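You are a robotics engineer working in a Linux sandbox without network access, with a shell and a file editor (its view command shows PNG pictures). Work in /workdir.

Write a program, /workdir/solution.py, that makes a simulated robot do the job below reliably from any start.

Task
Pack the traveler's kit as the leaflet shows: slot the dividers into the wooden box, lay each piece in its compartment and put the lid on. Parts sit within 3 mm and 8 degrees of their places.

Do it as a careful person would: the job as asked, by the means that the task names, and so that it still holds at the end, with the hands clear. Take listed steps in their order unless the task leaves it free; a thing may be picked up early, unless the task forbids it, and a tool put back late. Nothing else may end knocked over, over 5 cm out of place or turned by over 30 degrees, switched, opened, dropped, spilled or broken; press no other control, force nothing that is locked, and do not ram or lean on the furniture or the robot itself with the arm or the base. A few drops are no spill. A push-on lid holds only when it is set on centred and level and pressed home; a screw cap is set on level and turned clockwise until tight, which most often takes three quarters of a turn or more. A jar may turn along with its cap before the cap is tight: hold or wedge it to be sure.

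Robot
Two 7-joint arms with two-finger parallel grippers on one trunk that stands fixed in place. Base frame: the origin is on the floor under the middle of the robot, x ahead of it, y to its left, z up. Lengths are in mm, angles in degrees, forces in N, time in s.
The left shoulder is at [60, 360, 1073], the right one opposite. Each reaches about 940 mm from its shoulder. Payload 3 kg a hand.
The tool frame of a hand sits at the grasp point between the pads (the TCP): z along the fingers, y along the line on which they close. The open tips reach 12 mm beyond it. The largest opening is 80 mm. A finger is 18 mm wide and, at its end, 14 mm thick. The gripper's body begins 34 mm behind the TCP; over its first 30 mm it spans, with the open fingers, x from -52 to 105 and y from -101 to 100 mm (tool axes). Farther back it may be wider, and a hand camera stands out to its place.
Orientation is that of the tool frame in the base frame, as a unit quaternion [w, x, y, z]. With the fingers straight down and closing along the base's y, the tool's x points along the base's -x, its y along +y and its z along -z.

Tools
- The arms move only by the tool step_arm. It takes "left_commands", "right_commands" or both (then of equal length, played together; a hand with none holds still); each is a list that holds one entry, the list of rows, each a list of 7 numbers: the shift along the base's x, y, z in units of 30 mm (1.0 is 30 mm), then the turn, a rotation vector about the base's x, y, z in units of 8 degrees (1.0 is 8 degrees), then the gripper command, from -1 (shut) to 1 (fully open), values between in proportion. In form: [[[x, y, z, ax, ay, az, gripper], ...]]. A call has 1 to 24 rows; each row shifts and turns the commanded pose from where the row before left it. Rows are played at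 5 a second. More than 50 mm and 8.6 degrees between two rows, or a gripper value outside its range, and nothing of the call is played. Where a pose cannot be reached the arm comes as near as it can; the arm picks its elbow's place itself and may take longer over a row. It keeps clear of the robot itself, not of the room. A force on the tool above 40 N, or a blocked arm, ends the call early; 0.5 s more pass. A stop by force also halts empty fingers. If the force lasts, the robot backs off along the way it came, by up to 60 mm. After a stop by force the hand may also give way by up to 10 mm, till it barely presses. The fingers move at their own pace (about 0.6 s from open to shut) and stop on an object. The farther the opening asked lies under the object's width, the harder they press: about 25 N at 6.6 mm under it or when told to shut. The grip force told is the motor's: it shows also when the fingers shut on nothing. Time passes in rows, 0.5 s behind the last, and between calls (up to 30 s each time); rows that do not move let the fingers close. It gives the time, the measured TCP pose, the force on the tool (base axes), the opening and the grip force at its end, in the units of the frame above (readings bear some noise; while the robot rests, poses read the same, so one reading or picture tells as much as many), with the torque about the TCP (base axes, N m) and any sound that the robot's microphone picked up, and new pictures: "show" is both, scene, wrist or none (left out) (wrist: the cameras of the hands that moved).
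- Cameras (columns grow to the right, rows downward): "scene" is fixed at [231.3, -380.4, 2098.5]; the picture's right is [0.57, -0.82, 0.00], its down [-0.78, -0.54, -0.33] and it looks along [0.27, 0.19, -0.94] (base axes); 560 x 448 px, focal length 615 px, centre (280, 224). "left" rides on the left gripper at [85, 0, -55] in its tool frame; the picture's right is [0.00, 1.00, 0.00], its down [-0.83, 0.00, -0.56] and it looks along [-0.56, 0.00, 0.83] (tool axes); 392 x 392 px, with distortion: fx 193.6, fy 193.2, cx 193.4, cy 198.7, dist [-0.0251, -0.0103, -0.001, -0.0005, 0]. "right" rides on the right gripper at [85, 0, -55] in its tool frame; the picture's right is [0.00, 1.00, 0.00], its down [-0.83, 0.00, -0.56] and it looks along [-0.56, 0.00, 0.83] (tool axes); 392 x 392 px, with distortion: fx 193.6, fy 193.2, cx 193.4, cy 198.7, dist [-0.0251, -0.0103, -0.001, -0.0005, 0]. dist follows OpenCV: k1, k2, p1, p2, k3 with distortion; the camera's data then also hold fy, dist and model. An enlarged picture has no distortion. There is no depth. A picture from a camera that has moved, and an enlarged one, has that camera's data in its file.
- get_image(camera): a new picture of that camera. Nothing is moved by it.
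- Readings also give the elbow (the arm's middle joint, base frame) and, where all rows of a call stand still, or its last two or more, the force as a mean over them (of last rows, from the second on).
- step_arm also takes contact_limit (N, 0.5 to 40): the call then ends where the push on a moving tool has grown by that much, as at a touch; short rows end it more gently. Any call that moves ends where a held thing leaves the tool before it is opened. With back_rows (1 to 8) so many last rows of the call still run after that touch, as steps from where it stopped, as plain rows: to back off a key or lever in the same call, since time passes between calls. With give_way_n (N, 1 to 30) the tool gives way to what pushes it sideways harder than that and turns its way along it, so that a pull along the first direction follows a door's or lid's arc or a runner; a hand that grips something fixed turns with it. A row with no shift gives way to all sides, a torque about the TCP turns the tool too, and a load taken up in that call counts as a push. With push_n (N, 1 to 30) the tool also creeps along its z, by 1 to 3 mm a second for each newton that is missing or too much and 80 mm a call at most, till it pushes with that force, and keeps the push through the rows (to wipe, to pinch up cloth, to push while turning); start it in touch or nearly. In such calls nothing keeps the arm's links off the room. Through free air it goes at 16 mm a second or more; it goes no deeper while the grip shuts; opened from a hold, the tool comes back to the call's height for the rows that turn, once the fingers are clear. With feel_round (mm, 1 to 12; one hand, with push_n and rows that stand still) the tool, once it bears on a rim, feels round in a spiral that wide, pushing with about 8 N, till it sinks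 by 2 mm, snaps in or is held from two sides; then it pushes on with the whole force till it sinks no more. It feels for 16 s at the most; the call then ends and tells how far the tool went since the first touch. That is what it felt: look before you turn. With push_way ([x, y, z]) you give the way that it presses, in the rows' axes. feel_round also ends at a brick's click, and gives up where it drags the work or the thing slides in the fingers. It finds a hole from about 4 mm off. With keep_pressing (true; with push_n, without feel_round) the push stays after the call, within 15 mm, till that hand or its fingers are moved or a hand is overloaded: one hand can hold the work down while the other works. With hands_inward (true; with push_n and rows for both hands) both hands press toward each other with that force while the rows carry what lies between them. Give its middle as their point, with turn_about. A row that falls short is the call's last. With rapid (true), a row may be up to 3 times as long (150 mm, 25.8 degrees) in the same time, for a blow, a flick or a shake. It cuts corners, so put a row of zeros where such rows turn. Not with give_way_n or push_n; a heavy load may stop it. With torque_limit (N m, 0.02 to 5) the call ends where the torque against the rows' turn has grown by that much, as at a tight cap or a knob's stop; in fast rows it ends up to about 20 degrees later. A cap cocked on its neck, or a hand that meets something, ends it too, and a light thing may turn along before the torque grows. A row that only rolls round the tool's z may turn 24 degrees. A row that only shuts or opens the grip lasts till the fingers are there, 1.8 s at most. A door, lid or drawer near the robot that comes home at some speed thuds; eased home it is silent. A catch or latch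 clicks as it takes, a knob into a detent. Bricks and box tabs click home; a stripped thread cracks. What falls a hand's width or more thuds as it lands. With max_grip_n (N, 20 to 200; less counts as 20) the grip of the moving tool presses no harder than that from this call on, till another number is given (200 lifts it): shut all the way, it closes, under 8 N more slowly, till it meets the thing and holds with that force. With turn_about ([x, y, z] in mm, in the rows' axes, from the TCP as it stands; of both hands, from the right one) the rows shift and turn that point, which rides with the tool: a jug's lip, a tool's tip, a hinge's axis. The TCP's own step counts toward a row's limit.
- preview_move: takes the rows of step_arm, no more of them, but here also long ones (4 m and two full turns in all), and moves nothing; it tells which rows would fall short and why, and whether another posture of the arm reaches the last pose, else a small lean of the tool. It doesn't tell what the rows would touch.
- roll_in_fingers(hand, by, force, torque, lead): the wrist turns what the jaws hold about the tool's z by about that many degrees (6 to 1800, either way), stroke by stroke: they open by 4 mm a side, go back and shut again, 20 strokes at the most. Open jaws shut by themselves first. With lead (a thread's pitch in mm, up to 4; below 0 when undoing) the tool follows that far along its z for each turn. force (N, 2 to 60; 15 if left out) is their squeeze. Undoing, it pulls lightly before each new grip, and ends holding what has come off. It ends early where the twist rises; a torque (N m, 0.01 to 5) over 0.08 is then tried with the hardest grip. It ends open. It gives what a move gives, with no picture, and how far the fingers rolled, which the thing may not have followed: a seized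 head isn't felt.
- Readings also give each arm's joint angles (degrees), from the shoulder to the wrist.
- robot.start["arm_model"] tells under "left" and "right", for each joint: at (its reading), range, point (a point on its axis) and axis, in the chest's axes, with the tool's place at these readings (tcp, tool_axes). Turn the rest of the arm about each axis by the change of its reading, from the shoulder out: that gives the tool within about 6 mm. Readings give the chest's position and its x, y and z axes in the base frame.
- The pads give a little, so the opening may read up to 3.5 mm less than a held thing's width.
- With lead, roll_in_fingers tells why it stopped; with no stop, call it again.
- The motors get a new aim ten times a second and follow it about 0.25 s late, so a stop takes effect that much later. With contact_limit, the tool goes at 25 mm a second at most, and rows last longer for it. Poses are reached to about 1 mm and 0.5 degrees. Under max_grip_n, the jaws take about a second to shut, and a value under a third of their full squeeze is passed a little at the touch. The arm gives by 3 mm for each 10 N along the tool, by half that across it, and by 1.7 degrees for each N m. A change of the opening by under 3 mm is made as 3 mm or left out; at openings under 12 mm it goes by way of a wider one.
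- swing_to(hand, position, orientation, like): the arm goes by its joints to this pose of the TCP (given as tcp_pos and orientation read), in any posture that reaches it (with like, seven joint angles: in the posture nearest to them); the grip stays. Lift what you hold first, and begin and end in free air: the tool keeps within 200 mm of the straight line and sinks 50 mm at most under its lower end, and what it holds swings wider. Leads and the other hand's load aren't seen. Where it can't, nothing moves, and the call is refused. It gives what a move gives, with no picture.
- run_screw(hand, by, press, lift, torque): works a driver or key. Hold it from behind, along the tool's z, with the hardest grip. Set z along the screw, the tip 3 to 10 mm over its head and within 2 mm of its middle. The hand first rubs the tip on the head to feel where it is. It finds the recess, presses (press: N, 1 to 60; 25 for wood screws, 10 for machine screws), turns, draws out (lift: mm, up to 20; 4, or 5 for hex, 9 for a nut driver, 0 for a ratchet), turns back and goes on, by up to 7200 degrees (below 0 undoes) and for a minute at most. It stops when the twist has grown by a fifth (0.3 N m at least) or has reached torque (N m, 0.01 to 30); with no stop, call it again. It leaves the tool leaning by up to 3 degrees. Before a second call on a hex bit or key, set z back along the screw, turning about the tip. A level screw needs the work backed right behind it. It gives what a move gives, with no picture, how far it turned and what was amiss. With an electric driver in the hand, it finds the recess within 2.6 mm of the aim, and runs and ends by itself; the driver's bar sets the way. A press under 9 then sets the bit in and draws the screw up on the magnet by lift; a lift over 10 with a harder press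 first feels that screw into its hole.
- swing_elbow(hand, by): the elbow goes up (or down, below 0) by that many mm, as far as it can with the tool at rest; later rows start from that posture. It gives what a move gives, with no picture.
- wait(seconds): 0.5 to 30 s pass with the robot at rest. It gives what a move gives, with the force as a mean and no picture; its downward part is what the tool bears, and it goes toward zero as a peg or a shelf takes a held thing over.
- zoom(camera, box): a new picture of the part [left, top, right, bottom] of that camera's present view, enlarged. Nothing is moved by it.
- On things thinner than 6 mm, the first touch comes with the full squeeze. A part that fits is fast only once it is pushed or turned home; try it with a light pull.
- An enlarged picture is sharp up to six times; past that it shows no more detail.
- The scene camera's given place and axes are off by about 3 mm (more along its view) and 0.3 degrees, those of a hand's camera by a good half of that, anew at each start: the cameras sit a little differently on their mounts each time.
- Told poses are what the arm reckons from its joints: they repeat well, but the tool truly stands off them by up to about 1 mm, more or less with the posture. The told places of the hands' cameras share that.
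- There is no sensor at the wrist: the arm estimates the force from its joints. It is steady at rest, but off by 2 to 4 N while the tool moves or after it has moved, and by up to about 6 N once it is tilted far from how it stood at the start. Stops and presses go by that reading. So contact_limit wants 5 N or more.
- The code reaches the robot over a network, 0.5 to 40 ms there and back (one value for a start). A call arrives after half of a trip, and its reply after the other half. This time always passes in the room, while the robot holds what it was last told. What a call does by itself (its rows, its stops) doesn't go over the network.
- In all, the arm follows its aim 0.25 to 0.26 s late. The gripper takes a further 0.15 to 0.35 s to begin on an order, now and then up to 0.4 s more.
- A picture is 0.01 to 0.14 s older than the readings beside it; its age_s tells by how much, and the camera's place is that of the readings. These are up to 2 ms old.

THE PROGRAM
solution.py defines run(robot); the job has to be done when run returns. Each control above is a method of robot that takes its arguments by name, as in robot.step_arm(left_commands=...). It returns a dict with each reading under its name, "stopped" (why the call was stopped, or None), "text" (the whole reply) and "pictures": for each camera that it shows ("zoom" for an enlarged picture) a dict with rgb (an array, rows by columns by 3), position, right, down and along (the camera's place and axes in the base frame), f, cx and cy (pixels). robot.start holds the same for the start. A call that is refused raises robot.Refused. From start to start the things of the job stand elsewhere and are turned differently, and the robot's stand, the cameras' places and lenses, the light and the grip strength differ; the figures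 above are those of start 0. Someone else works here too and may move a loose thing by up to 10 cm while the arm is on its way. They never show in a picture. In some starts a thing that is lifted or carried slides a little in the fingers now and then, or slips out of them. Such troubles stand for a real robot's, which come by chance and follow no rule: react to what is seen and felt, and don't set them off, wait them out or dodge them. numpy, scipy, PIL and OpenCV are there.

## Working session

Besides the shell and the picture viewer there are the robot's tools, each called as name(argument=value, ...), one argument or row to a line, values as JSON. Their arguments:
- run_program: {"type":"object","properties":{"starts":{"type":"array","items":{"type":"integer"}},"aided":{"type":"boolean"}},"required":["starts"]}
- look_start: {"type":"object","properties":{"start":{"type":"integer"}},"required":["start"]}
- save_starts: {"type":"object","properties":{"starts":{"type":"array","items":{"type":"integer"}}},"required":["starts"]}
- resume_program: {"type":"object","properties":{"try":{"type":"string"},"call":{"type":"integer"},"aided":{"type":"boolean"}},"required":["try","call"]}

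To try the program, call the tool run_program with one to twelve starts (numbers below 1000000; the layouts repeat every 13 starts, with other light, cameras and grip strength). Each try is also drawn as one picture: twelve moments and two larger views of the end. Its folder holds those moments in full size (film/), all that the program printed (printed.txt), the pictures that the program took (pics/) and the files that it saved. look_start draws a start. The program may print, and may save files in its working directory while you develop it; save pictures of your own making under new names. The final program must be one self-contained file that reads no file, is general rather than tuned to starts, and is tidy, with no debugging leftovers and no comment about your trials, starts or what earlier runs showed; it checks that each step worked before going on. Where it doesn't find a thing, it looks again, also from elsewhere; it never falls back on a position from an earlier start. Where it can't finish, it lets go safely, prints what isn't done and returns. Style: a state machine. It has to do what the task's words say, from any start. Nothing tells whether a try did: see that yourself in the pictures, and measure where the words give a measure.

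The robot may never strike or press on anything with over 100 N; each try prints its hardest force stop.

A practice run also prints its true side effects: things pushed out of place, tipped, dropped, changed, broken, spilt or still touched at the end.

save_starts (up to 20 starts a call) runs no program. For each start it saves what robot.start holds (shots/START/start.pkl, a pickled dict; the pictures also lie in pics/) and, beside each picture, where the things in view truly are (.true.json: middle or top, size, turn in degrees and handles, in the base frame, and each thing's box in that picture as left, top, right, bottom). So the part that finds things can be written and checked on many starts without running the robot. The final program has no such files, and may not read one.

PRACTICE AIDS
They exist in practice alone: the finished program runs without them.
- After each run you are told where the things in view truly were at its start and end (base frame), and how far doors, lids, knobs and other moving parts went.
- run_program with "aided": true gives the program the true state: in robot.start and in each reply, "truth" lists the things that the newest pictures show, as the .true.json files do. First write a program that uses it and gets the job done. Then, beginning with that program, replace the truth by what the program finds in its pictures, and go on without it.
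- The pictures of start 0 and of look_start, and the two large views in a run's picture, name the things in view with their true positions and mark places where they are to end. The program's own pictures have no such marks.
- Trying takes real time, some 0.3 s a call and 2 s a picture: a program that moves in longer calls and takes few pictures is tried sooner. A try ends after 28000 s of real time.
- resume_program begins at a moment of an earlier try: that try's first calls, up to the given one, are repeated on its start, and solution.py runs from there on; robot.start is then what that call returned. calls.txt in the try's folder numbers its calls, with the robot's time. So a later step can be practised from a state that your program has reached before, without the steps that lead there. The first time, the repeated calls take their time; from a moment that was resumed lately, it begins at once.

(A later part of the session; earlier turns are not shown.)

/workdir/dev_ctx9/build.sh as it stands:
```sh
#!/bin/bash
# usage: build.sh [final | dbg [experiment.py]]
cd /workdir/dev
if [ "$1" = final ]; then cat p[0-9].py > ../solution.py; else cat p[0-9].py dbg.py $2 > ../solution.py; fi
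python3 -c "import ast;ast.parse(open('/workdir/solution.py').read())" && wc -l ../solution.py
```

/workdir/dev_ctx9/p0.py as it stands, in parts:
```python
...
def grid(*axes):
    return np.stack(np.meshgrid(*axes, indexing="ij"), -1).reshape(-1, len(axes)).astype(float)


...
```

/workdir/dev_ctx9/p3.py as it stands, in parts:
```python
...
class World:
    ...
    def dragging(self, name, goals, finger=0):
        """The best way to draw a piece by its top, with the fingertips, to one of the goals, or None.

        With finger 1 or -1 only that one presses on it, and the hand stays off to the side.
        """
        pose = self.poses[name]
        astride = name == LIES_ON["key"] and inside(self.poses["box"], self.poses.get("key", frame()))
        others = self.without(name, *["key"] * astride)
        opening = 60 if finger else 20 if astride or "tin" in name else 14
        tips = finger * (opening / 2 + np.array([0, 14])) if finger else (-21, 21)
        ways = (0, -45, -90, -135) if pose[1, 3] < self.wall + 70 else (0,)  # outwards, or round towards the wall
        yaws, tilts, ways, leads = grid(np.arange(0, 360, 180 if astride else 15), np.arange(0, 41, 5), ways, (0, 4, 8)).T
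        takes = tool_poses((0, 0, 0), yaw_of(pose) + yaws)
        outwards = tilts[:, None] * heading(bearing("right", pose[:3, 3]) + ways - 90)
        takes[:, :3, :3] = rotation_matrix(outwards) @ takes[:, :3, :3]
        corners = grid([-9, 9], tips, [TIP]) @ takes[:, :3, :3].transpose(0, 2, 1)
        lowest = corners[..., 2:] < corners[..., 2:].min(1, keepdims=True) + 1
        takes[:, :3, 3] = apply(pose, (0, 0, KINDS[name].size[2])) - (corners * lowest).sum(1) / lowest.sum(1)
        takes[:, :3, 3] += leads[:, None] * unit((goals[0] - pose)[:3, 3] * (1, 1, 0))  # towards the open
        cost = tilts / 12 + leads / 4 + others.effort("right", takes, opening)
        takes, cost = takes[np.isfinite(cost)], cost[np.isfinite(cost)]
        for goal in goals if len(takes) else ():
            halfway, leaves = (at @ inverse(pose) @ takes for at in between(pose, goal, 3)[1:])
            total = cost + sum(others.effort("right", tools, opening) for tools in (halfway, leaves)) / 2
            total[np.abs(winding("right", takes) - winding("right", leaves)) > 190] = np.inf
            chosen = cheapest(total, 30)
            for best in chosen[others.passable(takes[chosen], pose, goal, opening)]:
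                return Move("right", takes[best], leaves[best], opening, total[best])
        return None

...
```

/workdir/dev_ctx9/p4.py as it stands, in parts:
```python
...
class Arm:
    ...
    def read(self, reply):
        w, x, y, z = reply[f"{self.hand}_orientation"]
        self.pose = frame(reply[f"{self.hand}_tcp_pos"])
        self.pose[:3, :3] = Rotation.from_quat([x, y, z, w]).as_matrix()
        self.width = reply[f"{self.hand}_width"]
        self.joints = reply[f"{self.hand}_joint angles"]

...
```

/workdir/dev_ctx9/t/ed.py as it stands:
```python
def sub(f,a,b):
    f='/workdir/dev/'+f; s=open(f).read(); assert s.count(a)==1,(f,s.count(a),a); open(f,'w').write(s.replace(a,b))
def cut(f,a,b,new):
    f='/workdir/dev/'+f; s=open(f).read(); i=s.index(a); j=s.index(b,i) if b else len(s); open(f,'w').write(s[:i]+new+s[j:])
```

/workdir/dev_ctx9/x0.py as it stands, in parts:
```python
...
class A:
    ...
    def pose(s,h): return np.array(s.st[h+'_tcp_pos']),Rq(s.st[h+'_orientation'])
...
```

```bash
cd /workdir && sed -n 331,700p dev/p5.py; cat dev/dbg.py dev/inj1.py dev/xlid.py
```

```text
                self.find_borders(views)
            self.world.poses = {}
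            self.set_box(box)
            self.find_things(views, wanted, known)
            if name in wanted and name in known:
                if name == "key" or name not in self.world.poses:
                    self.find_stray(name, known[name])
                elif name in PIECES and self.setbacks[name] > 2:  # it may not lie flat on the table
                    self.find_stray(name, self.world.poses[name])
            known = {**known, **self.world.poses}
            missing = [other for other in wanted if other not in self.world.poses]
            if not missing:
                break
        else:
            self.world.poses = known
            raise Setback(f"the {missing[0]} was not found")
        if "long divider" in wanted:
            self.inspect("long divider")
        self.arranged = False
        if self.held is None:
            return self.choose
        within_reach = np.isfinite(strain(self.arm.hand, self.tool_for(self.place_of_held())))
        return self.deliver if within_reach and self.hitches < 3 else self.put_back

    def choose(self):
        """Picks the next step and the thing for it."""
        if self.unchecked:
            return self.verify
        if not self.todo:
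            return self.finish
        if not self.arranged:
            self.arranged, self.box_goal, self.to_clear = True, None, []
            if not self.world.serves(self.todo, 2):
                plan = self.world.box_goal(self.todo) or self.world.box_goal(self.todo[:1])
                self.box_goal, self.to_clear = plan or (None, [])
        if self.box_goal is not None and not self.to_clear:
            return self.slide_box
        clearing = bool(self.to_clear)
        self.name = self.to_clear.pop(0) if clearing else self.todo[0]
        self.attempts[self.name] += 1
        if self.attempts[self.name] > MOST_ATTEMPTS:
            return self.finish
        if self.name != "lid":
            self.inspect(self.name)
        return self.plan_clearing if clearing else self.plan_packing

    def plan_packing(self):
        """Finds a way to take the thing straight to its place."""
        name = self.name
        self.move = self.world.packing(name)
        if not self.move:
            return self.plan_clearing
        self.use(self.move.hand)
        if not self.arm.calibrated:
            self.world.poses[name] = self.calibrate_on(name, self.world.poses[name])[1]
            return self.plan_packing
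        self.deliver = self.fit_lid if name == "lid" else self.level if name in DIVIDERS else self.lay
        return self.fetch

    def plan_clearing(self):
        """Finds a way to get a piece to a better spot, or names another that has to go first."""
        name, world = self.name, self.world
        if name in PIECES and not inside(world.poses["box"], world.poses[name]):
            self.move = world.staging(name, self.box_goal)
            if self.move:
                self.deliver = self.stage
                return self.fetch
            self.move = world.pulling(name) if not world.fetching(name) or self.doubts["way"] else None
            if self.move:
                self.arranged = self.box_goal is None
                return self.drag
        blocker = world.blocker(name)
        if not blocker:
            self.doubts["way"] += 1
            raise Setback(f"no way to the {name} was found")
        self.to_clear[:0] = [blocker, name] if self.box_goal is not None else [blocker]
        return self.choose

    def slide_box(self):
        """Pulls the box by a wall to where all its places can be reached."""
        self.use("right")
        arm = self.arm
        self.arm.travel(self.vantage(self.world.poses["box"][:3, 3], 170, 0))
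        self.check_box()
        move = self.world.sliding(self.box_goal)
        if not move:
            raise Setback("no way to the box was found")
        arm.opening = move.opening
        self.arm.travel(aloft(move.take))
        self.check_box(8, leniency=0.25)
        if arm.touch(move.take, 8) > 2.5 or not 3 < arm.grip(0) < 8:
            raise Setback("the fingers did not get the box's wall")
        arm.move(move.leave, 6, 1.5)
        arm.grip(move.opening)
        self.set_box(self.box_goal)
        self.box_goal = None
        self.arm.travel(self.vantage(self.world.poses["box"][:3, 3], 170, 0))
        self.check_box(15, 8)
        return self.choose

    def hover(self):
        """Goes over the thing at hand and sees once more that it is there; returns its pose and the tool's for it."""
        arm, name, move = self.arm, self.name, self.move
        pose = self.world.poses[name]
        arm.opening = max(move.opening, 40)
        self.arm.travel(aloft(shifted(move.take, 35 * UP)))
        view = arm.look(corners_of(name, pose), 0.25)
        shift, turn = (0, 5) if name in DIVIDERS else 5, 4 if KINDS[name].turn else 0
        seen, quality = fit([view], name, pose, shift, turn, screens=self.screens(name))
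        self.require(name, quality + 0.1)
        if name in PIECES and end_sign([view], name, seen) < 0:
            raise Setback(f"the {name} lies the other way round")
        arm.opening = move.opening
        take = seen @ inverse(pose) @ move.take
        arm.move(shifted(take, 18 * UP), 20)
        return seen, take

    def fetch(self):
        """Grasps the thing at hand and lifts it."""
        arm, name = self.arm, self.name
        seen, take = self.hover()
        if arm.touch(take, 10) > 2.5:
            raise Setback(f"the fingers met something on their way down to the {name}")
        if arm.grip(0) < 1:
            raise Setback(f"the fingers found no {name}")
        held = seated(name, inverse(arm.pose) @ seen)
        if self.deliver == self.lay:
            self.first_sight = self.sight_held(held)
        self.held, self.taken_at, self.hitches = held, arm.pose, 0
        del self.world.poses[name]
        arm.rise(15, 5)
        if name in DIVIDERS and inside(self.world.poses["box"], seen) and not self.box_stands():
            arm.touch(self.taken_at, 10)
            self.let_go(16)
            raise Setback(f"the {name} is wedged in the box")
        return self.deliver

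    def drag(self):
        """Presses the fingertips on a piece and draws it along."""
        arm, name, move = self.arm, self.name, self.move
        pose = self.world.poses[name]
        arm.opening = move.opening
        self.arm.travel(shifted(move.take, 12 * UP))
        if not 1.5 < arm.touch(shifted(move.take, -12 * UP), 5, 3) < 16.5:
            raise Setback(f"the fingertips did not meet the {name}")
        arm.press(move.leave @ inverse(move.take) @ shifted(move.take, (arm.aim[2, 3] - move.take[2, 3]) * UP), 8)
        self.world.poses[name] = laid_on(pose[2, 3], arm.pose @ inverse(move.take) @ pose)
        arm.rise(12, 6)
        return self.choose

    def stage(self):
        """Sets the held piece down where it can be taken better."""
        arm, leave = self.arm, self.move.leave
        self.arm.travel(shifted(leave, 15 * UP), 25)
        arm.touch(shifted(leave, 0.5 * UP), 6)
        self.let_go(self.move.opening)
        self.world.poses[self.name] = laid_on(TABLE, self.world.poses[self.name])
        return self.choose

    def level(self):
        """Stands the held divider on a wall of the box: that squares it in the fingers and tells how low it hangs."""
        self.attempts[self.name] += 1
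        if self.attempts[self.name] > MOST_ATTEMPTS:
            return self.finish
        place, box = self.place_of_held(), self.world.poses["box"]
        spots = grid([0], [-70.5, 70.5], [RIM]) if self.name == "long divider" else grid([-115.5, 115.5], [0], [RIM])
        wall = min((shifted(place, spot - place[:3, 3]) for spot in apply(box, spots)),
                   key=lambda wall: strain("right", self.tool_for(wall)) + reach_to(wall) / 1000)
        self.arm.travel(self.tool_for(wall, 28), 25)
        hang = self.arm.touch(self.tool_for(wall, -12), 12) - 12
        if not -8 < hang < 10:
            raise Setback(f"the {self.name} did not meet the box's wall")
        self.held = self.held @ frame((0, 0, -hang))
        return self.slot

    def slot(self):
        """Brings the held divider in askew, straightens it under the rim and lowers it into its slots."""
        arm, name = self.arm, self.name
        skew = (20 if name == "long divider" else 26) * np.sign(winding(arm.hand, self.move.leave))
        self.arm.travel(self.tool_for(self.place_of_held(), 62, skew) @ frame((-22, 0, 0)), 25)
        if self.follow_divider() > 1.5:
            return self.level
        self.check_box()
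        place = self.place_of_held()
        arm.move(self.tool_for(place, 46, skew), 10, 4)
        if arm.touch(self.tool_for(place, UNDER_RIM, skew), 6) > 2:
            return self.level
        turns = skew * np.linspace(1, 0, 13) ** 1.5
        arm.follow([self.tool_for(place, UNDER_RIM, turn) for turn in turns])
        for aside in (0, 1.2, -1.2):
            if not self.line_up():
                break
            place = self.place_of_held() @ frame((0, aside, 0))
            arm.move(self.tool_for(place, 26))
            short = arm.touch(self.tool_for(place, -5), 9, 3) - 5
            if short > 3:
                arm.move(self.tool_for(place, UNDER_RIM), 5)
                if self.box_stands():
                    continue
                short = arm.touch(self.tool_for(place, -8), 20, 3) - 8  # it is stuck, and the box came up with it
            self.let_go(16)
            self.world.poses[name] = place
            if short < 3:
                self.done_with(name)
            return self.choose
        arm.follow([self.tool_for(self.place_of_held(), UNDER_RIM, turn) for turn in turns[::-1]])
        return self.level

    def lay(self):
        """Lowers the held piece into its compartment as far as the fingers fit, and lets it go."""
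        arm, name = self.arm, self.name
        self.arm.travel(aloft(self.tool_for(self.place_of_held())), 25)
        self.follow_piece()
        self.check_box()
        pose, place = arm.pose @ self.held, self.place_of_held()
        middle = apply(pose, (0, 0, KINDS[name].size[2] / 2))
        turn = wrap(yaw_of(place) - yaw_of(pose))
        release = frame(place[:3, 3], turn) @ frame(-middle) @ arm.pose
        release[:3, :3] = upright(0, 0, 0, twist_of(release))[:3, :3]
        release[2, 3] = place[2, 3] + KINDS[name].size[2] - HOLDS[name][0] + TIP + HOLDS[name][1]
        arm.move(shifted(release, (TABLE + RIM + TIP + 16 - release[2, 3]) * UP), 10)
        arm.touch(release, 6)
        self.let_go(KINDS[name].size[1] + 1.5 if name != "key" else 14)
        self.done_with(name)
        arm.rise(25, 10)
        return self.choose

    def verify(self):
        """Measures how a packed thing lies, and has it set right if it is off."""
        name = self.name = self.unchecked[0]
        self.arm.travel(aloft(self.arm.aim))
        self.arm.opening = 80
        self.arm.travel(self.vantage(self.world.place(name)[:3, 3], 140 if name in PIECES else 170))
        place = self.sight_place(name)
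        pose, quality = self.pinpoint(name, place)
        if quality < SEEN - 0.1:
            self.not_done(name)
            raise Setback(f"the {name} is not in its compartment")
        off = inverse(place) @ pose
        if name in DIVIDERS:
            error = sideways(name, off) / 4
        else:
            error = max(np.linalg.norm(off[:2, 3]) / 3, abs(yaw_of(off)) / 8 * ("tape" not in name))
        place, retake = self.world.place(name), name in DIVIDERS or name in LIES_ON
        self.world.poses[name], self.move = place @ off, None
        exacting = name in PIECES and self.corrections[name] < 3
        if error > ((0.7 if name in self.passed else 0.6) if exacting else 1):
            self.corrections[name] += 1
            if self.corrections[name] > MOST_ATTEMPTS / 2:
                return self.finish
            stubborn = "tin" in name and self.corrections[name] > 1  # a tin may follow the fingers' turn only in part
            turn = yaw_of(off) * (1 if "tape" in name else -1 if stubborn else 0)
            goals = between(place @ frame(yaw=turn), place @ off, 3)[:2]  # all the way, or else half of it
            self.move = self.world.packing(name) if retake else self.world.dragging(name, goals)
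        if self.move and retake:
            self.not_done(name)
        elif self.move:
            self.unchecked += self.on_top(name)
            return self.drag
        elif error > 1:
            raise Setback(f"the {name} can't be reached in its compartment")
        else:
            self.passed.add(self.unchecked.pop(0))
        return self.choose

    def fit_lid(self):
        """Lowers the lid onto the box till it is felt to be home."""
        arm = self.arm
        for _ in range(3):
            self.arm.travel(self.world.peephole(arm.hand, self.tool_for(self.place_of_held(), 35), self.held), 20)
            self.held = self.sight_held(self.held)[1]
            self.check_box()
            place = self.place_of_held()
            arm.move(self.tool_for(place, 16), 15)
            arm.move(self.tool_for(place, 11), 15)
            if arm.touch(self.tool_for(place, -4), 9, 3) - 4 < 2:
                self.let_go(self.move.opening)
                self.world.poses["lid"] = place
                return self.verify_lid
            arm.move(self.tool_for(place, 20), 5)
        raise Setback("the lid did not go home")

    def verify_lid(self):
        """Sees whether the lid lies level on the box; if not, it is taken up again."""
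        arm, place = self.arm, self.world.poses["lid"]
        arm.rise(30, 10)
        arm.opening = 80
        self.arm.travel(self.vantage(place[:3, 3], 190, 0))
        pose, quality = fit([arm.look(corners_of("lid", place), 0.1)], "lid", place, 6, 3, 7, 3)
        off = inverse(place) @ pose
        if quality < SEEN:
            raise Setback("the lid is not on the box")
        self.world.poses["lid"] = pose
        if off[2, 3] < 3 and lean_of(off) < 1.5:
            self.todo.remove("lid")
        return self.choose

    def put_back(self):
        self.set_down()
        return self.survey

    def recover(self):
        """Gets clear after a setback, and finds out whether the fingers still hold their thing."""
        arm, name = self.arm, self.name
        self.setbacks[name] += 1
        excess = sum(self.setbacks.values()) - MOST_SETBACKS
        if excess > 0:
            return self.finish if excess < 3 else None
        if self.held is not None and arm.grip(0, 3) < 1:
            self.let_go(self.move.opening)
            if name in PIECES and np.linalg.norm((self.world.poses[name] - self.world.place(name))[:2, 3]) < 25:
                self.done_with(name)
                return self.choose
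        if self.held is None:
            arm.grip(max(arm.width + 8, arm.opening) if arm.opening < 1 else arm.opening)
        arm.move(aloft(arm.aim), 10)
        if self.held is None:
            return self.survey
        self.hitches += 1
        return self.survey if name in DIVIDERS else self.put_back

    def finish(self):
        """Frees the hand and takes it out of the way."""
        if self.held is not None:
            self.set_down()
        self.park()
        return None


def run(robot):
    packer = Packer(robot)
    state = packer.begin
    while state:
        try:
            state = state()
        except (Setback, robot.Refused) as setback:
            print(f"Setback: {setback}.")
            state = packer.recover
    if packer.todo or packer.unchecked:
        print("Not done:", ", ".join(packer.unchecked + packer.todo))


# ======== development logging ========
import pickle, traceback, time as _time
_LOG = {'pics': [], 'fits': []}
_NOW = {'truth': None, 't': 0}
_f = open('log.txt', 'w')
def _p(*a):
    print('%6.1f' % _NOW['t'], *a, file=_f, flush=True)
_TN = {'box':'keepsake box','lid':'keepsake box lid','divider rest':'divider rest','key rest':'key rest','long divider':'long divider','first short divider':'short divider','second short divider':'short divider','bee tin':'bee seal tin','tree tin':'tree seal tin','teal tape':'teal washi tape','stamp box':'postage stamp box','pink tickets':'pink ticket bundle','manila tags':'manila tag bundle','red tape':'red washi tape','key':'little brass key'}
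_OUT = []
_INJ = []
def print(*a, file=None, flush=False):
    import builtins
    if file is None:
        _p('>>', *a); _OUT.append(('%.0f ' % _NOW['t'] if 'Setb' in str(a[0]) else '') + ' '.join(map(str, a))[:110])
    else: builtins.print(*a, file=file, flush=flush)
class _Spy:
    def __init__(s, r): s.r = r; s.start = r.start; s.Refused = r.Refused; s.n = 0
    def __getattr__(s, k):
        def call(**kw):
            P = _NOW.get('P')
            if k == 'step_arm' and P is not None and P.held is not None and _INJ and P.name == _INJ[0][0] and _NOW['state'] == _INJ[0][1]:
                _INJ[0][2] -= len(kw[P.arm.hand + '_commands'][0])
                if _INJ[0][2] <= 0:
                    h = P.arm.hand + '_commands'; rows = kw[h][0]; rows = rows[:max(len(rows) + _INJ[0][2], 1)]
                    _p('INJECT', _INJ.pop(0)); w = P.arm.width
                    s.r.step_arm(**{h: [rows + [[0] * 6 + [(w + 9) / 40 - 1]] * 3]})
                    rep = s.r.step_arm(**{h: [[[0] * 6 + [-1]] * 3]}); s.n += 2
                    rep['stopped'] = 'the held thing left the tool'; _NOW['t'] = rep['t']
                    return rep
            try: rep = getattr(s.r, k)(**kw); s.n += 1
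            except s.Refused as e: _p('REFUSED', k, e); raise
            _NOW['t'] = rep.get('t', _NOW['t'])
            if rep.get('truth'): _NOW['truth'] = rep['truth']
            if k not in ('zoom', 'preview_move', 'wait'):
                h = kw.get('hand') or ('left' if 'left_commands' in kw else 'right')
                rows = kw.get(h + '_commands', [[]])[0]
                w, x, y, z = rep[h + '_orientation']; R = Rotation.from_quat([x, y, z, w]).as_matrix()
                _p(f"#{s.n} {k[:5]} {h[0]} n{len(rows)}", rep[h + '_tcp_pos'], 'yaw %.1f lean %.1f' % (np.degrees(np.arctan2(-R[0, 1], R[1, 1])), lean_of(R)), 'w', rep[h + '_width'], 'F', rep[h + '_ft_force'], 'q', np.round([*rep[h + '_joint angles'], rep[h + '_elbow'][1]]).astype(int).tolist(), {a: b for a, b in kw.items() if 'commands' not in a and a not in ('hand', 'position', 'orientation', 'like')} or '', rep['stopped'] or ('SHORT ' + rep['text'].split('as the arm can')[1][:90] if 'out of reach' in rep['text'] else ''), [l for l in rep['text'].split('\n') if 'sound' in l or 'heard' in l] or '')
            return rep
        return call
_vi = View.__init__
def _vinit(s, picture, tool, opening, mount):
    _vi(s, picture, tool, opening, mount); s.id = len(_LOG['pics'])
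    d = {k: v for k, v in picture.items() if k != 'rgb'}
    d.update(png=cv2.imencode('.png', picture['rgb'])[1], tcp=tool[:3, 3].copy(), R=tool[:3, :3].copy(), w=opening, truth=_NOW['truth'], t=_NOW['t'])
    _LOG['pics'].append(d)
View.__init__ = _vinit
_fit = fit
_QUIET = [0]
def _tr(name, pose, views):
    c = apply(pose, (0, 0, KINDS[name].size[2] / 2))
    L = [t for t in (_LOG['pics'][views[-1].id]['truth'] or []) if t['name'] == _TN.get(name) and 'size' in t]
    if not L: return ''
    t = min(L, key=lambda t: np.linalg.norm(c - t['centre']))
    return 'err %s %.1f tilt %s' % (np.round(c - t['centre'], 1), wrap(yaw_of(pose) - t['yaw']), t['tilt'])
def _rec(kind, views, name, pose, out, q, a, k):
    _LOG['fits'].append(dict(kind=kind, name=name, views=[v.id for v in views], mount=views[0].mount.copy(), init=pose, out=out, q=q, a=a, k=k))
    d = inverse(pose) @ out
    _p(f"  {kind}{len(_LOG['fits'])-1} {name} v{[v.id for v in views]} q{q:.2f}", np.round(out[:3, 3], 1), '%.1f/%.1f' % (yaw_of(out), lean_of(out)), 'moved', np.round(d[:3, 3], 1), '%.1f' % yaw_of(d), _tr(name, out, views))
def fit(views, name, pose, *a, **k):
    out, q = _fit(views, name, pose, *a, **k)
    if not _QUIET[0]: _rec('fit', views, name, pose, out, q, a, k)
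    return out, q
_fh = fit_held
def fit_held(views, name, tool, held, *a, **k):
    out, q = _fh(views, name, tool, held, *a, **k)
    _rec('held', views, name, tool @ held, tool @ out, q, a, k)
    _LOG['fits'][-1].update(tool=tool, held=held)
    d = out @ inverse(held); _p('     slip xyz', np.round(d[:3, 3], 1), 'pitch %.1f' % rotation_vector(d[:3, :3])[1])
    return out, q
_identify = identify
def identify(views, name, pose, *a, **k):
    _QUIET[0] += 1
    try: out, q = _identify(views, name, pose, *a, **k)
    finally: _QUIET[0] -= 1
    _rec('ident', views, name, pose, out, q, a, k)
    return out, q
_fd = Packer.find_dividers
def _find(s, *a, **k):
    _QUIET[0] += 1
    try: r = _fd(s, *a, **k)
    finally: _QUIET[0] -= 1
    _p('  dividers', {n[:5]: np.round([*p[:2, 3], yaw_of(p)]).tolist() for n, p in r.items()}); return r
Packer.find_dividers = _find
_rum = rummage
def rummage(views, name, start, *a):
    _QUIET[0] += 1
    try: out, q = _rum(views, name, start, *a)
    finally: _QUIET[0] -= 1
    _rec('rummage', views, name, start, out, q, a, {})
    return out, q
_es = end_sign
def end_sign(views, name, pose, *a):
    v = _es(views, name, pose, *a); _p('  sign', name, round(v, 3)); return v
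_sm = seal_moved
def seal_moved(*a):
    v = _sm(*a); _p('  seal moved', v); return v
_cal = calibrate
def calibrate(views, name, pose):
    r = _cal(views, name, pose); _p('  cal', np.round(r[1][:3, 3], 2), np.round(rotation_vector(r[1][:3, :3]), 2), round(r[2], 2), _tr(name, r[0], views)); return r
def _wrap_state(n):
    f = getattr(Packer, n)
    def g(s):
        _p('STATE', n, s.name or ''); _NOW['P'] = s; _NOW['state'] = n
        try: return f(s)
        except Setback as e: _p('SETBACK', e); raise
    g.__name__ = n; setattr(Packer, n, g)
_src = [n for n in Packer.__dict__ if callable(Packer.__dict__[n]) and Packer.__dict__[n].__code__.co_argcount == 1 and not (Packer.__dict__[n].__code__.co_flags & 12) and n not in ('park','glance','packed','follow_piece','follow_divider','place_of_held','hover','set_down','line_up','box_stands') and not n.startswith('_')]
for _n in _src: _wrap_state(_n)
MOST_SETBACKS = 6
_mp = Packer.pinpoint
def _mp2(s, name, place):
    pose, q = _mp(s, name, place)
    if _NOW['state'] == 'verify':
        off = inverse(place) @ pose
        if q < SEEN - 0.1: print(name[:6], 'unseen')
        else:
            _p('  off', name, off[:3, 3].round(1), '%.1f lean %.1f' % (yaw_of(off), lean_of(off)))
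            if name in PIECES and (np.hypot(*off[:2, 3]) > 1.95 or abs(yaw_of(off)) > 5.2): print('%.0f' % _NOW['t'], name[:4], off[:2, 3].round(1), round(yaw_of(off)))
    return pose, q
Packer.pinpoint = _mp2
_run = run
def run(robot):
    import builtins
    t0 = _time.process_time()
    try: (globals().get('experiment') or _run)(_Spy(robot))
    except Exception:
        _p(traceback.format_exc()); _OUT.append(traceback.format_exc()[-300:])
    finally:
        pickle.dump(_LOG, open('log.pkl', 'wb'))
        builtins.print('\n'.join(_OUT)[-1200:]); builtins.print('pics', len(_LOG['pics']), 'cpu %.0f' % (_time.process_time() - t0))
MOST_SETBACKS = 14
_run0 = _run
def experiment(robot):
    rng = np.random.default_rng(int(abs(robot.start['left_tcp_pos'][0]) * 10 + abs(robot.start['right_tcp_pos'][1]) * 1000))
    _INJ.append(['long divider', 'slot', int(rng.integers(9, 16))])
    _INJ.append([['bee tin', 'tree tin', 'teal tape'][rng.integers(3)], 'lay', int(rng.integers(3, 16))])
    _INJ.append(['key', 'lay', int(rng.integers(2, 9))])
    _INJ.append(['lid', 'fit_lid', int(rng.integers(2, 8))])
    print(str(_INJ))
    _run0(robot)

def experiment(robot):
    st = dict(robot.r.wait(seconds=0.5)); st['pictures'] = {h: robot.r.get_image(camera=h)['pictures'][h] for h in ('left', 'right')}
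    robot.start = st
    P = Packer(robot); P.todo = ['lid']; P.arm = P.right; P.unchecked = ['bee tin']
    P.arm.move(aloft(P.arm.aim))
    state = P.survey
    while state:
        try: state = state()
        except (Setback, robot.Refused) as e:
            print(f"Setback: {e}."); state = P.recover
    print(P.todo)
```

```bash
cd /workdir && python3 - <<'E'
exec(open('/workdir/dev/t/ed.py').read())
sub('p3.py',"""        ways = (0, -45, -90, -135) if pose[1, 3] < self.wall + 70 else (0,)  # outwards, or round towards the wall
        yaws, tilts, ways, leads = grid(np.arange(0, 360, 180 if astride else 15), np.arange(0, 41, 5), ways, (0, 4, 8)).T
""","""        yaws = np.arange(0, 360, 180 if astride else 15)
        ways = (0, -45, -90, -135) if pose[1, 3] < self.wall + 70 else (0,)  # outwards, or round towards the wall
        yaws, tilts, ways, leads = grid(yaws, np.arange(0, 41, 5), ways, (0, 4, 8)).T
""")
E
dev/build.sh dbg; cat dev/t/simplan.py | head -60; cat dev/t/lib.py; cat dev/t/lg.sh
```

```text
2157 ../solution.py
# runs the real state machine with teleporting actions, noise and random shoves
exec(open('/workdir/dev/t/plan.py').read().split("\nif __name__")[0])
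class Sim(Packer):
    def __init__(s,w,rng,shove):
        s.world=w; s.rng=rng; s.log=[]; s.shove=shove
        s.todo,s.unchecked,s.passed=list(PLACES),[],set(); s.arranged,s.box_goal,s.to_clear=False,None,[]
        s.name=s.move=s.deliver=s.held=None; s.setbacks,s.attempts,s.corrections,s.doubts=0,Counter(),Counter(),Counter()
        s.arm=type('A',(),dict(calibrated=True))(); s.true={n:p.copy() for n,p in w.poses.items()}
    def use(s,h): pass
    def noisy(s,n): s.world.poses[n]=s.true[n]@frame((*s.rng.normal(0,.7,2),0),s.rng.normal(0,.3))
    def inspect(s,n): s.noisy(n)
    def do_shove(s,n):
        for _ in range(300):
            p=shifted(s.true[n],s.rng.uniform(50,100)*heading(s.rng.uniform(0,360)))@frame(yaw=s.rng.uniform(-15,15))
            others=s.world.without(n,*(s.packed() if n=='box' else []))
            m=np.zeros(SHAPE,np.uint8); paint(m,footprint(n,p,8),1); m=m>0
            if (others.relief(0)[m]<TABLE+2).all() and (s.world.inset[m]>0).all() and p[1,3]>s.world.wall+55 and reach_to(p)<900:
                s.true[n]=p; s.log.append(f'SHOVE {n[:5]}->{p[:2,3].round()}'); return True
    def fetch(s):
        if s.shove and s.name==s.shove[0]:
            n=s.shove[1]; s.shove=None
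            if s.do_shove(n): return s.survey
        return s.deliver
    def survey(s):
        for n in s.true:
            if n not in s.packed(): s.noisy(n)
        s.set_box(s.world.poses['box']); s.arranged=False; return s.choose
    def stage(s):
        m,n=s.move,s.name; tw=s.world.fetching(n)[0][3]
        s.true[n]=s.world.poses[n]=laid_on(740,m.leave@inverse(m.take)@s.world.poses[n]@frame(yaw=tw)); s.log.append(f'stage {n[:4]} t{lean_of(m.take):.0f}'); return s.choose
    def drag(s):
        m,n=s.move,s.name; s.true[n]=s.world.poses[n]=m.leave@inverse(m.take)@s.world.poses[n]; s.log.append(f'PULL {n[:4]} t{lean_of(m.take):.0f}'); return s.choose
    def slide_box(s):
        if not s.world.sliding(s.box_goal): raise Setback('no way to box')
        s.log.append('slide'); s.true['box']=s.box_goal@frame((*s.rng.normal(0,1.5,2),0),s.rng.normal(0,.5)); s.set_box(s.true['box']); s.box_goal=None; return s.choose
    def lay(s): s.todo.remove(s.name); s.set_box(s.world.poses['box']); return s.choose
    level=lay
    def fit_lid(s):
        m=s.move; held=inverse(m.take)@s.world.poses['lid']; s.held=held; w=s.world.without('lid')
        over=s.tool_for(s.place_of_held(),35); t=w.peephole(m.hand,over,held); s.held=None
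        b=w.poses['box']; e=rim(KINDS['box'].outline(),RIM,4); pts,tan=apply(b,e[:,:3]),e[:,3:6]@b[:3,:3].T; rays=pts-apply(t,CAMERA_PLACE)
        sh=((100*unit(rays)[:,2]/np.linalg.norm(np.cross(tan,rays),axis=1))**2*in_sight(t,pts,[(t@held,KINDS['lid'].blocks)]))@np.abs(e[:,3:5])
        d=(t-over)[:3,3]
        s.log.append(f"LID {m.hand[0]} a{wrap(np.degrees(np.arctan2(held[1,0],-held[0,0])),180):.0f} t{lean_of(m.take):.0f} peep {np.linalg.norm(d):.0f}/{wrap(np.degrees(np.arctan2(d[1],d[0]))-bearing(m.hand,over[:3,3])):.0f} {sh.round(1)}")
        return s.lay()
    def recover(s):
        s.setbacks+=1; return s.survey if s.setbacks<4 else None
    def finish(s): return None
def trial(k):
    rng=np.random.default_rng(k); w=world(k%13); w.borders['right'][1,3]+=rng.choice([-2,0,2,2,4]); w=World(w.poses,w.borders)
    n=rng.choice(PIECES[:-1]); shove=None if k<13 else (n,n) if rng.random()<.75 else (rng.choice(DIVIDERS),'box')
    P=Sim(w,rng,shove); st=P.survey; t0=time.time()
    while st:
        try: st=st()
        except Setback as e: P.log.append('!!'+str(e)); st=P.recover
    return P,time.time()-t0
if __name__=='__main__':
    for k in eval(sys.argv[1]):
        P,t=trial(k); print(k,k%13,'FAIL '+P.todo[0] if P.todo else 'ok','%.0fs'%t,'; '.join(P.log),flush=True)
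import sys,pickle,glob,time; sys.path.insert(0,'/workdir/dev')
exec(''.join(open(f).read() for f in sorted(glob.glob('/workdir/dev/p[0-9].py'))))
_wi=World.__init__
def _wi2(s,poses,borders): _wi(s,poses,borders); s.borders=borders
World.__init__=_wi2
from layouts import truth
from mont import mont
def mkview(p,mount=np.eye(4)):
    T=np.eye(4); T[:3,:3]=p['R']; T[:3,3]=p['tcp']
    v=View(p,T,p['w'],mount); v.rgb=p['rgb']; return v
def draw(v,pose,edges,screens=(),sc=2,im=None,col=(0,255,0)):
    if im is None: im=cv2.resize(v.rgb,None,fx=sc,fy=sc,interpolation=cv2.INTER_CUBIC)
    P=apply(pose,edges[:,:3]); k=facing(edges,apply(inverse(pose),v.camera()[:3,3]))
    k&=v.shows(P,screens)
    for u in v.project(P[k]): cv2.circle(im,tuple(np.rint(((u+.5)*sc-.5)*16).astype(int).tolist()),16,col,-1,cv2.LINE_AA,4)
    return im

TN={'box':'keepsake box','lid':'keepsake box lid','divider rest':'divider rest','key rest':'key rest','long divider':'long divider','bee tin':'bee seal tin','tree tin':'tree seal tin','teal tape':'teal washi tape','stamp box':'postage stamp box','pink tickets':'pink ticket bundle','manila tags':'manila tag bundle','red tape':'red washi tape','key':'little brass key'}
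def alltruth(s):
    T={}
    for k in (s%13,s%13+13):
        if k<20: T.update(truth(k))
    o=glob.glob(f'/workdir/runs/008_start{s%13}/out.pkl')
    if o:
        for p in pickle.load(open(o[0],'rb'))['survey']:
            for t in p['truth']:
                if 'short' not in t['name'] and 'size' in t: T.setdefault(t['name'],t)
    return T
def tpose(t): return frame([*t['centre'][:2],t['foot_top_z'][0]],t['yaw'])
#!/bin/bash
# lg.sh RUN t0 t1 [q] : log lines within the times
f=$(ls -d /workdir/runs/$1* | head -1)/log.txt
awk -v a=$2 -v b=$3 '$1+0>=a && $1+0<=b' $f | sed -e 's/step_ //; s/ \+/ /g; s/\[ /[/g; s/{.contact_limit.: \([0-9]*\)}/cl\1/; s/stopped in row/STOP/' | if [ "$4" = q ]; then sed 's/ F \[[^]]*\]//'; elif [ "$4" = v ]; then grep -v '#'; else sed 's/ q \[[^]]*\]//'; fi | cut -c1-${W:-150}
```

```bash
cd /workdir && (OMP_NUM_THREADS=1 timeout 560 python3 dev/t/simplan.py 'range(26)' > /tmp/sp1.txt 2>&1 & OMP_NUM_THREADS=1 timeout 560 python3 dev/t/simplan.py 'range(26,52)' > /tmp/sp2.txt 2>&1; wait); cut -c1-150 /tmp/sp1.txt /tmp/sp2.txt | tail -60
```

```text
0 0 ok 4s slide; stage mani t0; LID l a-80 t16 peep 110/150 [7.7 4.2]
1 1 ok 8s slide; stage bee  t18; PULL teal t35; stage teal t24; stage stam t0; LID l a-32 t22 peep 110/-180 [8.  2.1]
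2 2 ok 3s stage bee  t0; slide; stage tree t0; LID l a-90 t22 peep 110/150 [10.1  3.9]
3 3 ok 4s slide; stage bee  t27; stage teal t36; LID l a-90 t16 peep 150/120 [8.2 1. ]
4 4 ok 1s stage bee  t15; stage stam t0; LID r a82 t34 peep 110/120 [6.3 4.7]
5 5 ok 1s stage bee  t15; stage tree t0; stage stam t18; LID l a-81 t22 peep 110/150 [9.  4.1]
6 6 ok 5s slide; stage bee  t15; stage red  t33; LID l a-80 t16 peep 110/150 [13.7  3. ]
7 7 ok 5s slide; stage bee  t0; stage teal t12; PULL red  t30; LID l a-62 t22 peep 110/-180 [3.4 4.4]
8 8 ok 4s slide; stage bee  t0; stage stam t0; stage mani t33; stage red  t6; LID l a-81 t28 peep 110/150 [10.9  2.7]
9 9 ok 3s slide; stage bee  t36; PULL mani t25; stage mani t0; LID l a-80 t16 peep 110/150 [8.1 4.3]
10 10 ok 5s stage stam t0; slide; stage bee  t21; stage mani t6; LID l a-90 t16 peep 110/150 [10.8  4.9]
11 11 ok 4s slide; stage tree t0; stage mani t15; stage key t0; LID l a-81 t22 peep 110/150 [9.3 4.1]
12 12 ok 4s slide; stage bee  t18; stage red  t33; LID l a-90 t16 peep 110/150 [11.2  4.6]
13 0 ok 7s slide; SHOVE box->[ 791. -147.]; slide; stage mani t0; LID l a-71 t22 peep 110/-180 [2.1 5.1]
14 1 ok 16s slide; stage bee  t18; !!no way to the teal tape was found; !!no way to the teal tape was found; PULL teal t35; PULL teal t30; stage teal 
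15 2 ok 8s stage bee  t0; slide; SHOVE box->[ 801. -156.]; slide; stage tree t0; LID l a-90 t22 peep 110/150 [10.   4.4]
16 3 ok 5s slide; stage bee  t24; stage teal t33; SHOVE stamp->[ 722. -410.]; stage mani t6; LID l a-81 t22 peep 110/150 [10.5  3.7]
17 4 ok 2s stage bee  t18; stage stam t0; stage pink t6; SHOVE manil->[ 720. -500.]; LID r a82 t34 peep 110/120 [6.3 4.7]
18 5 ok 2s stage bee  t15; stage tree t0; SHOVE teal ->[ 614. -484.]; stage stam t18; LID l a-81 t22 peep 110/150 [8.6 4.1]
19 6 ok 20s slide; SHOVE box->[ 800. -124.]; slide; stage bee  t15; !!no way to the red tape was found; slide; !!no way to the red tape was found; sli
20 7 ok 6s slide; stage bee  t0; SHOVE tree ->[ 637. -288.]; stage teal t9; PULL red  t30; LID l a-71 t22 peep 110/-180 [2.7 4.9]
21 8 ok 6s slide; stage bee  t0; stage stam t0; SHOVE manil->[ 876. -362.]; stage mani t15; stage red  t6; LID l a-81 t22 peep 110/150 [10.5  3.7]
22 9 ok 4s slide; stage bee  t36; SHOVE teal ->[ 622. -251.]; PULL mani t25; stage mani t0; LID l a-80 t16 peep 110/150 [9.4 4.3]
23 10 ok 5s stage stam t0; slide; stage bee  t21; SHOVE pink ->[ 765. -429.]; stage mani t6; LID l a-90 t16 peep 110/150 [10.6  5.4]
24 11 ok 4s slide; stage tree t0; SHOVE teal ->[ 696. -412.]; stage mani t15; LID l a-90 t28 peep 110/150 [9.3 3.5]
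25 12 ok 5s slide; stage bee  t18; SHOVE tree ->[ 723. -293.]; stage red  t30; LID l a-90 t22 peep 110/150 [10.6  3.1]
26 0 ok 4s slide; SHOVE stamp->[ 602. -182.]; stage mani t0; LID l a-80 t16 peep 110/150 [5.9 4.6]
27 1 ok 15s slide; stage bee  t18; !!no way to the teal tape was found; slide; PULL teal t35; stage teal t24; stage stam t0; SHOVE pink ->[ 689. -475.
28 2 ok 8s stage bee  t0; slide; SHOVE box->[ 786. -169.]; slide; stage tree t0; LID l a-81 t22 peep 110/150 [12.  3.]
29 3 ok 5s slide; SHOVE bee t->[ 881. -157.]; stage bee  t18; stage teal t39; stage mani t9; LID l a-81 t22 peep 110/150 [12.  3.]
30 4 ok 2s stage bee  t18; SHOVE tree ->[ 646. -467.]; stage stam t0; stage pink t6; LID r a82 t34 peep 110/90 [9.  1.1]
31 5 ok 1s stage bee  t15; stage tree t0; stage stam t18; SHOVE red t->[ 776. -379.]; LID l a-81 t22 peep 110/150 [8.9 4.1]
32 6 ok 6s slide; stage bee  t15; stage bee  t0; stage bee  t0; SHOVE tree ->[ 708. -449.]; stage red  t36; LID l a-80 t16 peep 110/150 [13.6  3. ]
33 7 ok 5s slide; stage bee  t0; stage teal t12; SHOVE stamp->[ 615. -221.]; PULL red  t30; LID l a-71 t22 peep 110/-180 [2.4 4.9]
34 8 ok 8s slide; SHOVE box->[ 831. -174.]; slide; stage bee  t0; stage stam t0; stage mani t33; LID l a-81 t22 peep 110/150 [9.2 4.1]
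35 9 ok 3s slide; stage bee  t30; SHOVE teal ->[ 661. -286.]; PULL mani t25; LID l a-90 t22 peep 110/150 [10.9  2.7]
36 10 ok 6s stage stam t0; slide; stage bee  t21; SHOVE tree ->[ 621. -512.]; stage tree t0; stage mani t6; LID l a-80 t16 peep 110/150 [6.8 4.7]
37 11 ok 4s slide; stage tree t0; SHOVE pink ->[622. -17.]; stage mani t15; LID l a-81 t22 peep 110/150 [8.9 4.1]
38 12 ok 5s slide; stage bee  t18; SHOVE stamp->[ 620. -215.]; stage red  t30; LID l a-80 t16 peep 110/150 [9.  4.3]
39 0 ok 5s slide; SHOVE stamp->[ 638. -333.]; stage mani t0; LID l a-80 t16 peep 110/150 [7.2 4.7]
40 1 ok 12s slide; stage bee  t18; PULL teal t35; PULL teal t30; stage teal t21; SHOVE manil->[ 724. -408.]; LID l a-33 t28 peep 110/-150 [4.9 2.1]
41 2 ok 4s stage bee  t0; slide; SHOVE box->[ 713. -163.]; stage tree t0; LID l a-90 t22 peep 110/150 [10.8  3.2]
42 3 ok 5s slide; stage bee  t21; stage teal t33; SHOVE manil->[ 848. -357.]; LID l a-81 t22 peep 110/150 [12.  3.]
43 4 ok 2s stage bee  t18; stage stam t0; SHOVE pink ->[ 893. -496.]; stage pink t27; LID r a82 t34 peep 110/90 [8.9 1.1]
44 5 ok 2s SHOVE bee t->[ 872. -374.]; stage bee  t9; stage tree t0; stage stam t18; LID l a-81 t22 peep 110/150 [9.5 4.1]
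45 6 ok 10s slide; stage bee  t15; SHOVE pink ->[ 616. -275.]; slide; PULL red  t40; stage red  t27; LID l a-80 t16 peep 110/150 [6.8 4.7]
46 7 ok 5s slide; stage teal t9; PULL red  t30; SHOVE red t->[ 822. -430.]; LID l a-71 t22 peep 110/-180 [2.1 5.1]
47 8 ok 9s slide; SHOVE box->[ 805. -168.]; slide; stage bee  t0; stage stam t0; stage mani t33; stage red  t6; LID l a-81 t28 peep 110/150 [10.6  3. 
48 9 ok 3s slide; stage bee  t27; SHOVE teal ->[ 616. -336.]; PULL mani t25; LID l a-90 t22 peep 110/150 [10.9  2.7]
49 10 ok 5s stage stam t0; slide; stage bee  t21; SHOVE teal ->[ 649. -421.]; stage mani t6; LID l a-80 t16 peep 110/150 [5.5 4.6]
50 11 ok 9s slide; SHOVE box->[ 807. -184.]; slide; stage tree t0; stage mani t15; stage key t0; LID l a-81 t22 peep 110/150 [7.3 4.4]
51 12 ok 5s slide; stage bee  t18; SHOVE red t->[ 857. -116.]; stage red  t15; LID l a-80 t16 peep 110/150 [9.4 4.3]
```

run_program(
  starts=[105],
  aided=true,
)

```text
start 105: the program ran to its end; ended at 966 s after 716 calls; force stops 0; side effects: none; picture: runs/038_start105/film.png
truly, at the start (base frame, mm): keepsake box middle [795.0, -131.0, 760.0], turned -92.0 degrees; long divider middle [671.0, 136.0, 755.0], turned -79.0 degrees; short divider middle [605.0, 123.0, 755.0], turned -79.0 degrees; short divider middle [638.0, 130.0, 755.0], turned -79.0 degrees; bee seal tin middle [896.0, -335.0, 748.0], turned 111.0 degrees; tree seal tin middle [833.0, -459.0, 748.0], turned 161.0 degrees; teal washi tape middle [913.0, -122.0, 747.0], turned 162.0 degrees; postage stamp box middle [613.0, -37.0, 748.0], turned -133.0 degrees; pink ticket bundle middle [627.0, -424.0, 748.0], turned 36.0 degrees; manila tag bundle middle [781.0, -364.0, 747.0], turned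 -44.0 degrees; red washi tape middle [600.0, -257.0, 747.0], turned -128.0 degrees; little brass key middle [671.0, -240.0, 753.0], turned -73.0 degrees; keepsake box lid middle [824.0, 148.0, 756.0], turned -105.0 degrees; key rest middle [670.0, -239.0, 745.0], turned -73.0 degrees; divider rest middle [638.0, 130.0, 746.0], turned -79.0 degrees; teal box left front ear middle [607.0, 387.0, 741.0], turned to -0.0 degrees (shut 90.0, open 0.0)
truly, at the end (base frame, mm): keepsake box middle [735.0, -140.0, 760.0], turned -38.0 degrees; long divider middle [736.0, -140.0, 756.0], turned -38.0 degrees; short divider middle [755.0, -155.0, 756.0], turned -128.0 degrees; short divider middle [700.0, -112.0, 756.0], turned -128.0 degrees; bee seal tin middle [695.0, -65.0, 753.0], turned -38.0 degrees; tree seal tin middle [651.0, -119.0, 753.0], turned -39.0 degrees; teal washi tape middle [915.0, -175.0, 757.0], turned 174.0 degrees; postage stamp box middle [613.0, -37.0, 748.0], turned -133.0 degrees; pink ticket bundle middle [627.0, -424.0, 748.0], turned 36.0 degrees; manila tag bundle middle [781.0, -364.0, 747.0], turned -44.0 degrees; red washi tape middle [600.0, -257.0, 747.0], turned -128.0 degrees; little brass key middle [671.0, -240.0, 753.0], turned -73.0 degrees; keepsake box lid middle [824.0, 148.0, 756.0], turned -105.0 degrees; key rest middle [670.0, -239.0, 745.0], turned -73.0 degrees; teal box left front ear middle [607.0, 387.0, 741.0], turned to -0.0 degrees (shut 90.0, open 0.0); teal box left side middle [606.0, 489.0, 741.0], turned to 0.0 degrees (shut 90.0, open 0.0)
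truly, parts that move: teal box left front ear turns from 90 (shut) to 0 (open) degrees: -0 at the start, -0 to -0 on the way, -0 at the end; teal box left side turns from 90 (shut) to 0 (open) degrees: 0 at the start, 0 to 0 on the way, 0 at the end; teal box inner wall turns from 90 (shut) to 0 (open) degrees: -0 at the start, -0 to -0 on the way, -0 at the end; teal box wall top turns from 90 (shut) to 0 (open) degrees: -0 at the start, -0 to -0 on the way, -0 at the end
360 Setback: no way to the teal tape was found.
641 Setback: no way to the teal tape was found.
700 Setback: no way to the teal tape was found.
808 Setback: the teal tape is not where it was.
861 Setback: the teal tape was not found.
903 Setback: the fingertips did not meet the teal tape.
962 Setback: the teal tape was not found.
Not done: teal tape, stamp box, pink tickets, manila tags, red tape, key, lid
pics 113 cpu 54
```

```bash
cd /workdir && ls runs | tail -12; cat dev/t/show.py dev/t/zs.py; grep -n "SETBACK\|STATE" runs/037_start79/log.txt | head -40
```

```text
033_start1004
033_start1005
033_start1006
033_start1007
034_start1002
035_start1002
036_start1002
037_start1002
037_start105
037_start79
037_start92
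038_start105
# usage: show.py RUN fitids(f12) / picids(p3) ... [-s size] [-c cols]
exec(open('/workdir/dev/t/lib.py').read())
def loadrun(r):
    d=glob.glob(f'/workdir/runs/{r}*')[0]
    L=pickle.load(open(d+'/log.pkl','rb'))
    for p in L['pics']: p['rgb']=cv2.imdecode(p['png'],1)
    return L
if __name__=='__main__':
    a=sys.argv[2:]; size=448; cols=3
    if '-s' in a: i=a.index('-s'); size=int(a[i+1]); del a[i:i+2]
    if '-c' in a: i=a.index('-c'); cols=int(a[i+1]); del a[i:i+2]
    L=loadrun(sys.argv[1]); ims=[];lab=[]
    for x in a:
        if x[0]=='p': ims.append(L['pics'][int(x[1:])]['rgb']); lab.append(x)
        else:
            im={}
            for y in x[1:].split('+'):
                f=L['fits'][int(y)]
                for vi in f['views']:
                    v=mkview(L['pics'][vi],f['mount'])
                    im[vi]=draw(v,f['out'],KINDS[f['name']].edges,[(f['out'],WALLS)] if f['name']=='box' else [],im=im.get(vi))
            for vi in im: ims.append(im[vi]); lab.append(f'{x} p{vi}')
    ims=[(255*(i/255.)**0.7) for i in ims]
    mont(ims,cols,'a.png',lab,size)
# zs.py RUN call... : montage of a run's own zoom pictures
import sys,cv2,glob,json,numpy as np
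d=glob.glob(f'/workdir/runs/{sys.argv[1]}*')[0]; S=int(sys.argv[2]); C=int(sys.argv[3]); ims=[]
for c in sys.argv[4:]:
    f=(glob.glob(f'{d}/pics/{int(c):03d}_*.png')+glob.glob(f'{d}/pics/{int(c)+1:03d}_*.png')+glob.glob(f'{d}/pics/{int(c)-1:03d}_*.png'))[0]; im=cv2.resize(cv2.imread(f),(S,S),interpolation=cv2.INTER_AREA)
    cv2.putText(im,c,(4,16),0,.55,(0,255,255),2); ims.append(im)
while len(ims)%C: ims.append(0*ims[0])
cv2.imwrite('/workdir/view/a.png',np.vstack([np.hstack(ims[i:i+C]) for i in range(0,len(ims),C)]))
1:   0.0 STATE begin 
4:   3.9 STATE survey 
46:  54.1 STATE choose 
47:  54.1 STATE slide_box 
64:  92.0 STATE choose 
68:  95.4 STATE plan_packing long divider
69:  95.4 STATE fetch long divider
78: 106.5 STATE level long divider
84: 115.7 STATE slot long divider
101: 133.3 STATE choose long divider
102: 133.3 STATE verify long divider
112: 143.0 STATE choose long divider
116: 146.5 STATE plan_packing first short divider
117: 146.5 STATE fetch first short divider
126: 158.0 STATE level first short divider
129: 160.3 SETBACK the held thing slipped out of the fingers
131: 160.3 STATE recover first short divider
136: 164.3 STATE survey first short divider
156: 178.8 STATE choose first short divider
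165: 191.2 SETBACK the first short divider is not where it was
167: 191.2 STATE recover first short divider
170: 192.7 STATE survey first short divider
189: 205.8 STATE choose first short divider
198: 219.0 SETBACK the first short divider is not where it was
200: 219.0 STATE recover first short divider
203: 220.5 STATE survey first short divider
222: 233.9 STATE choose first short divider
231: 248.4 SETBACK the first short divider is not where it was
233: 248.4 STATE recover first short divider
236: 249.9 STATE survey first short divider
255: 262.0 STATE choose first short divider
264: 274.4 STATE plan_packing first short divider
265: 274.4 STATE fetch first short divider
275: 286.1 SETBACK the fingers found no first short divider
277: 286.1 STATE recover first short divider
280: 289.8 STATE survey first short divider
302: 306.6 STATE choose first short divider
311: 319.3 STATE plan_packing first short divider
312: 319.3 STATE fetch first short divider
322: 330.8 SETBACK the fingers found no first short divider
```

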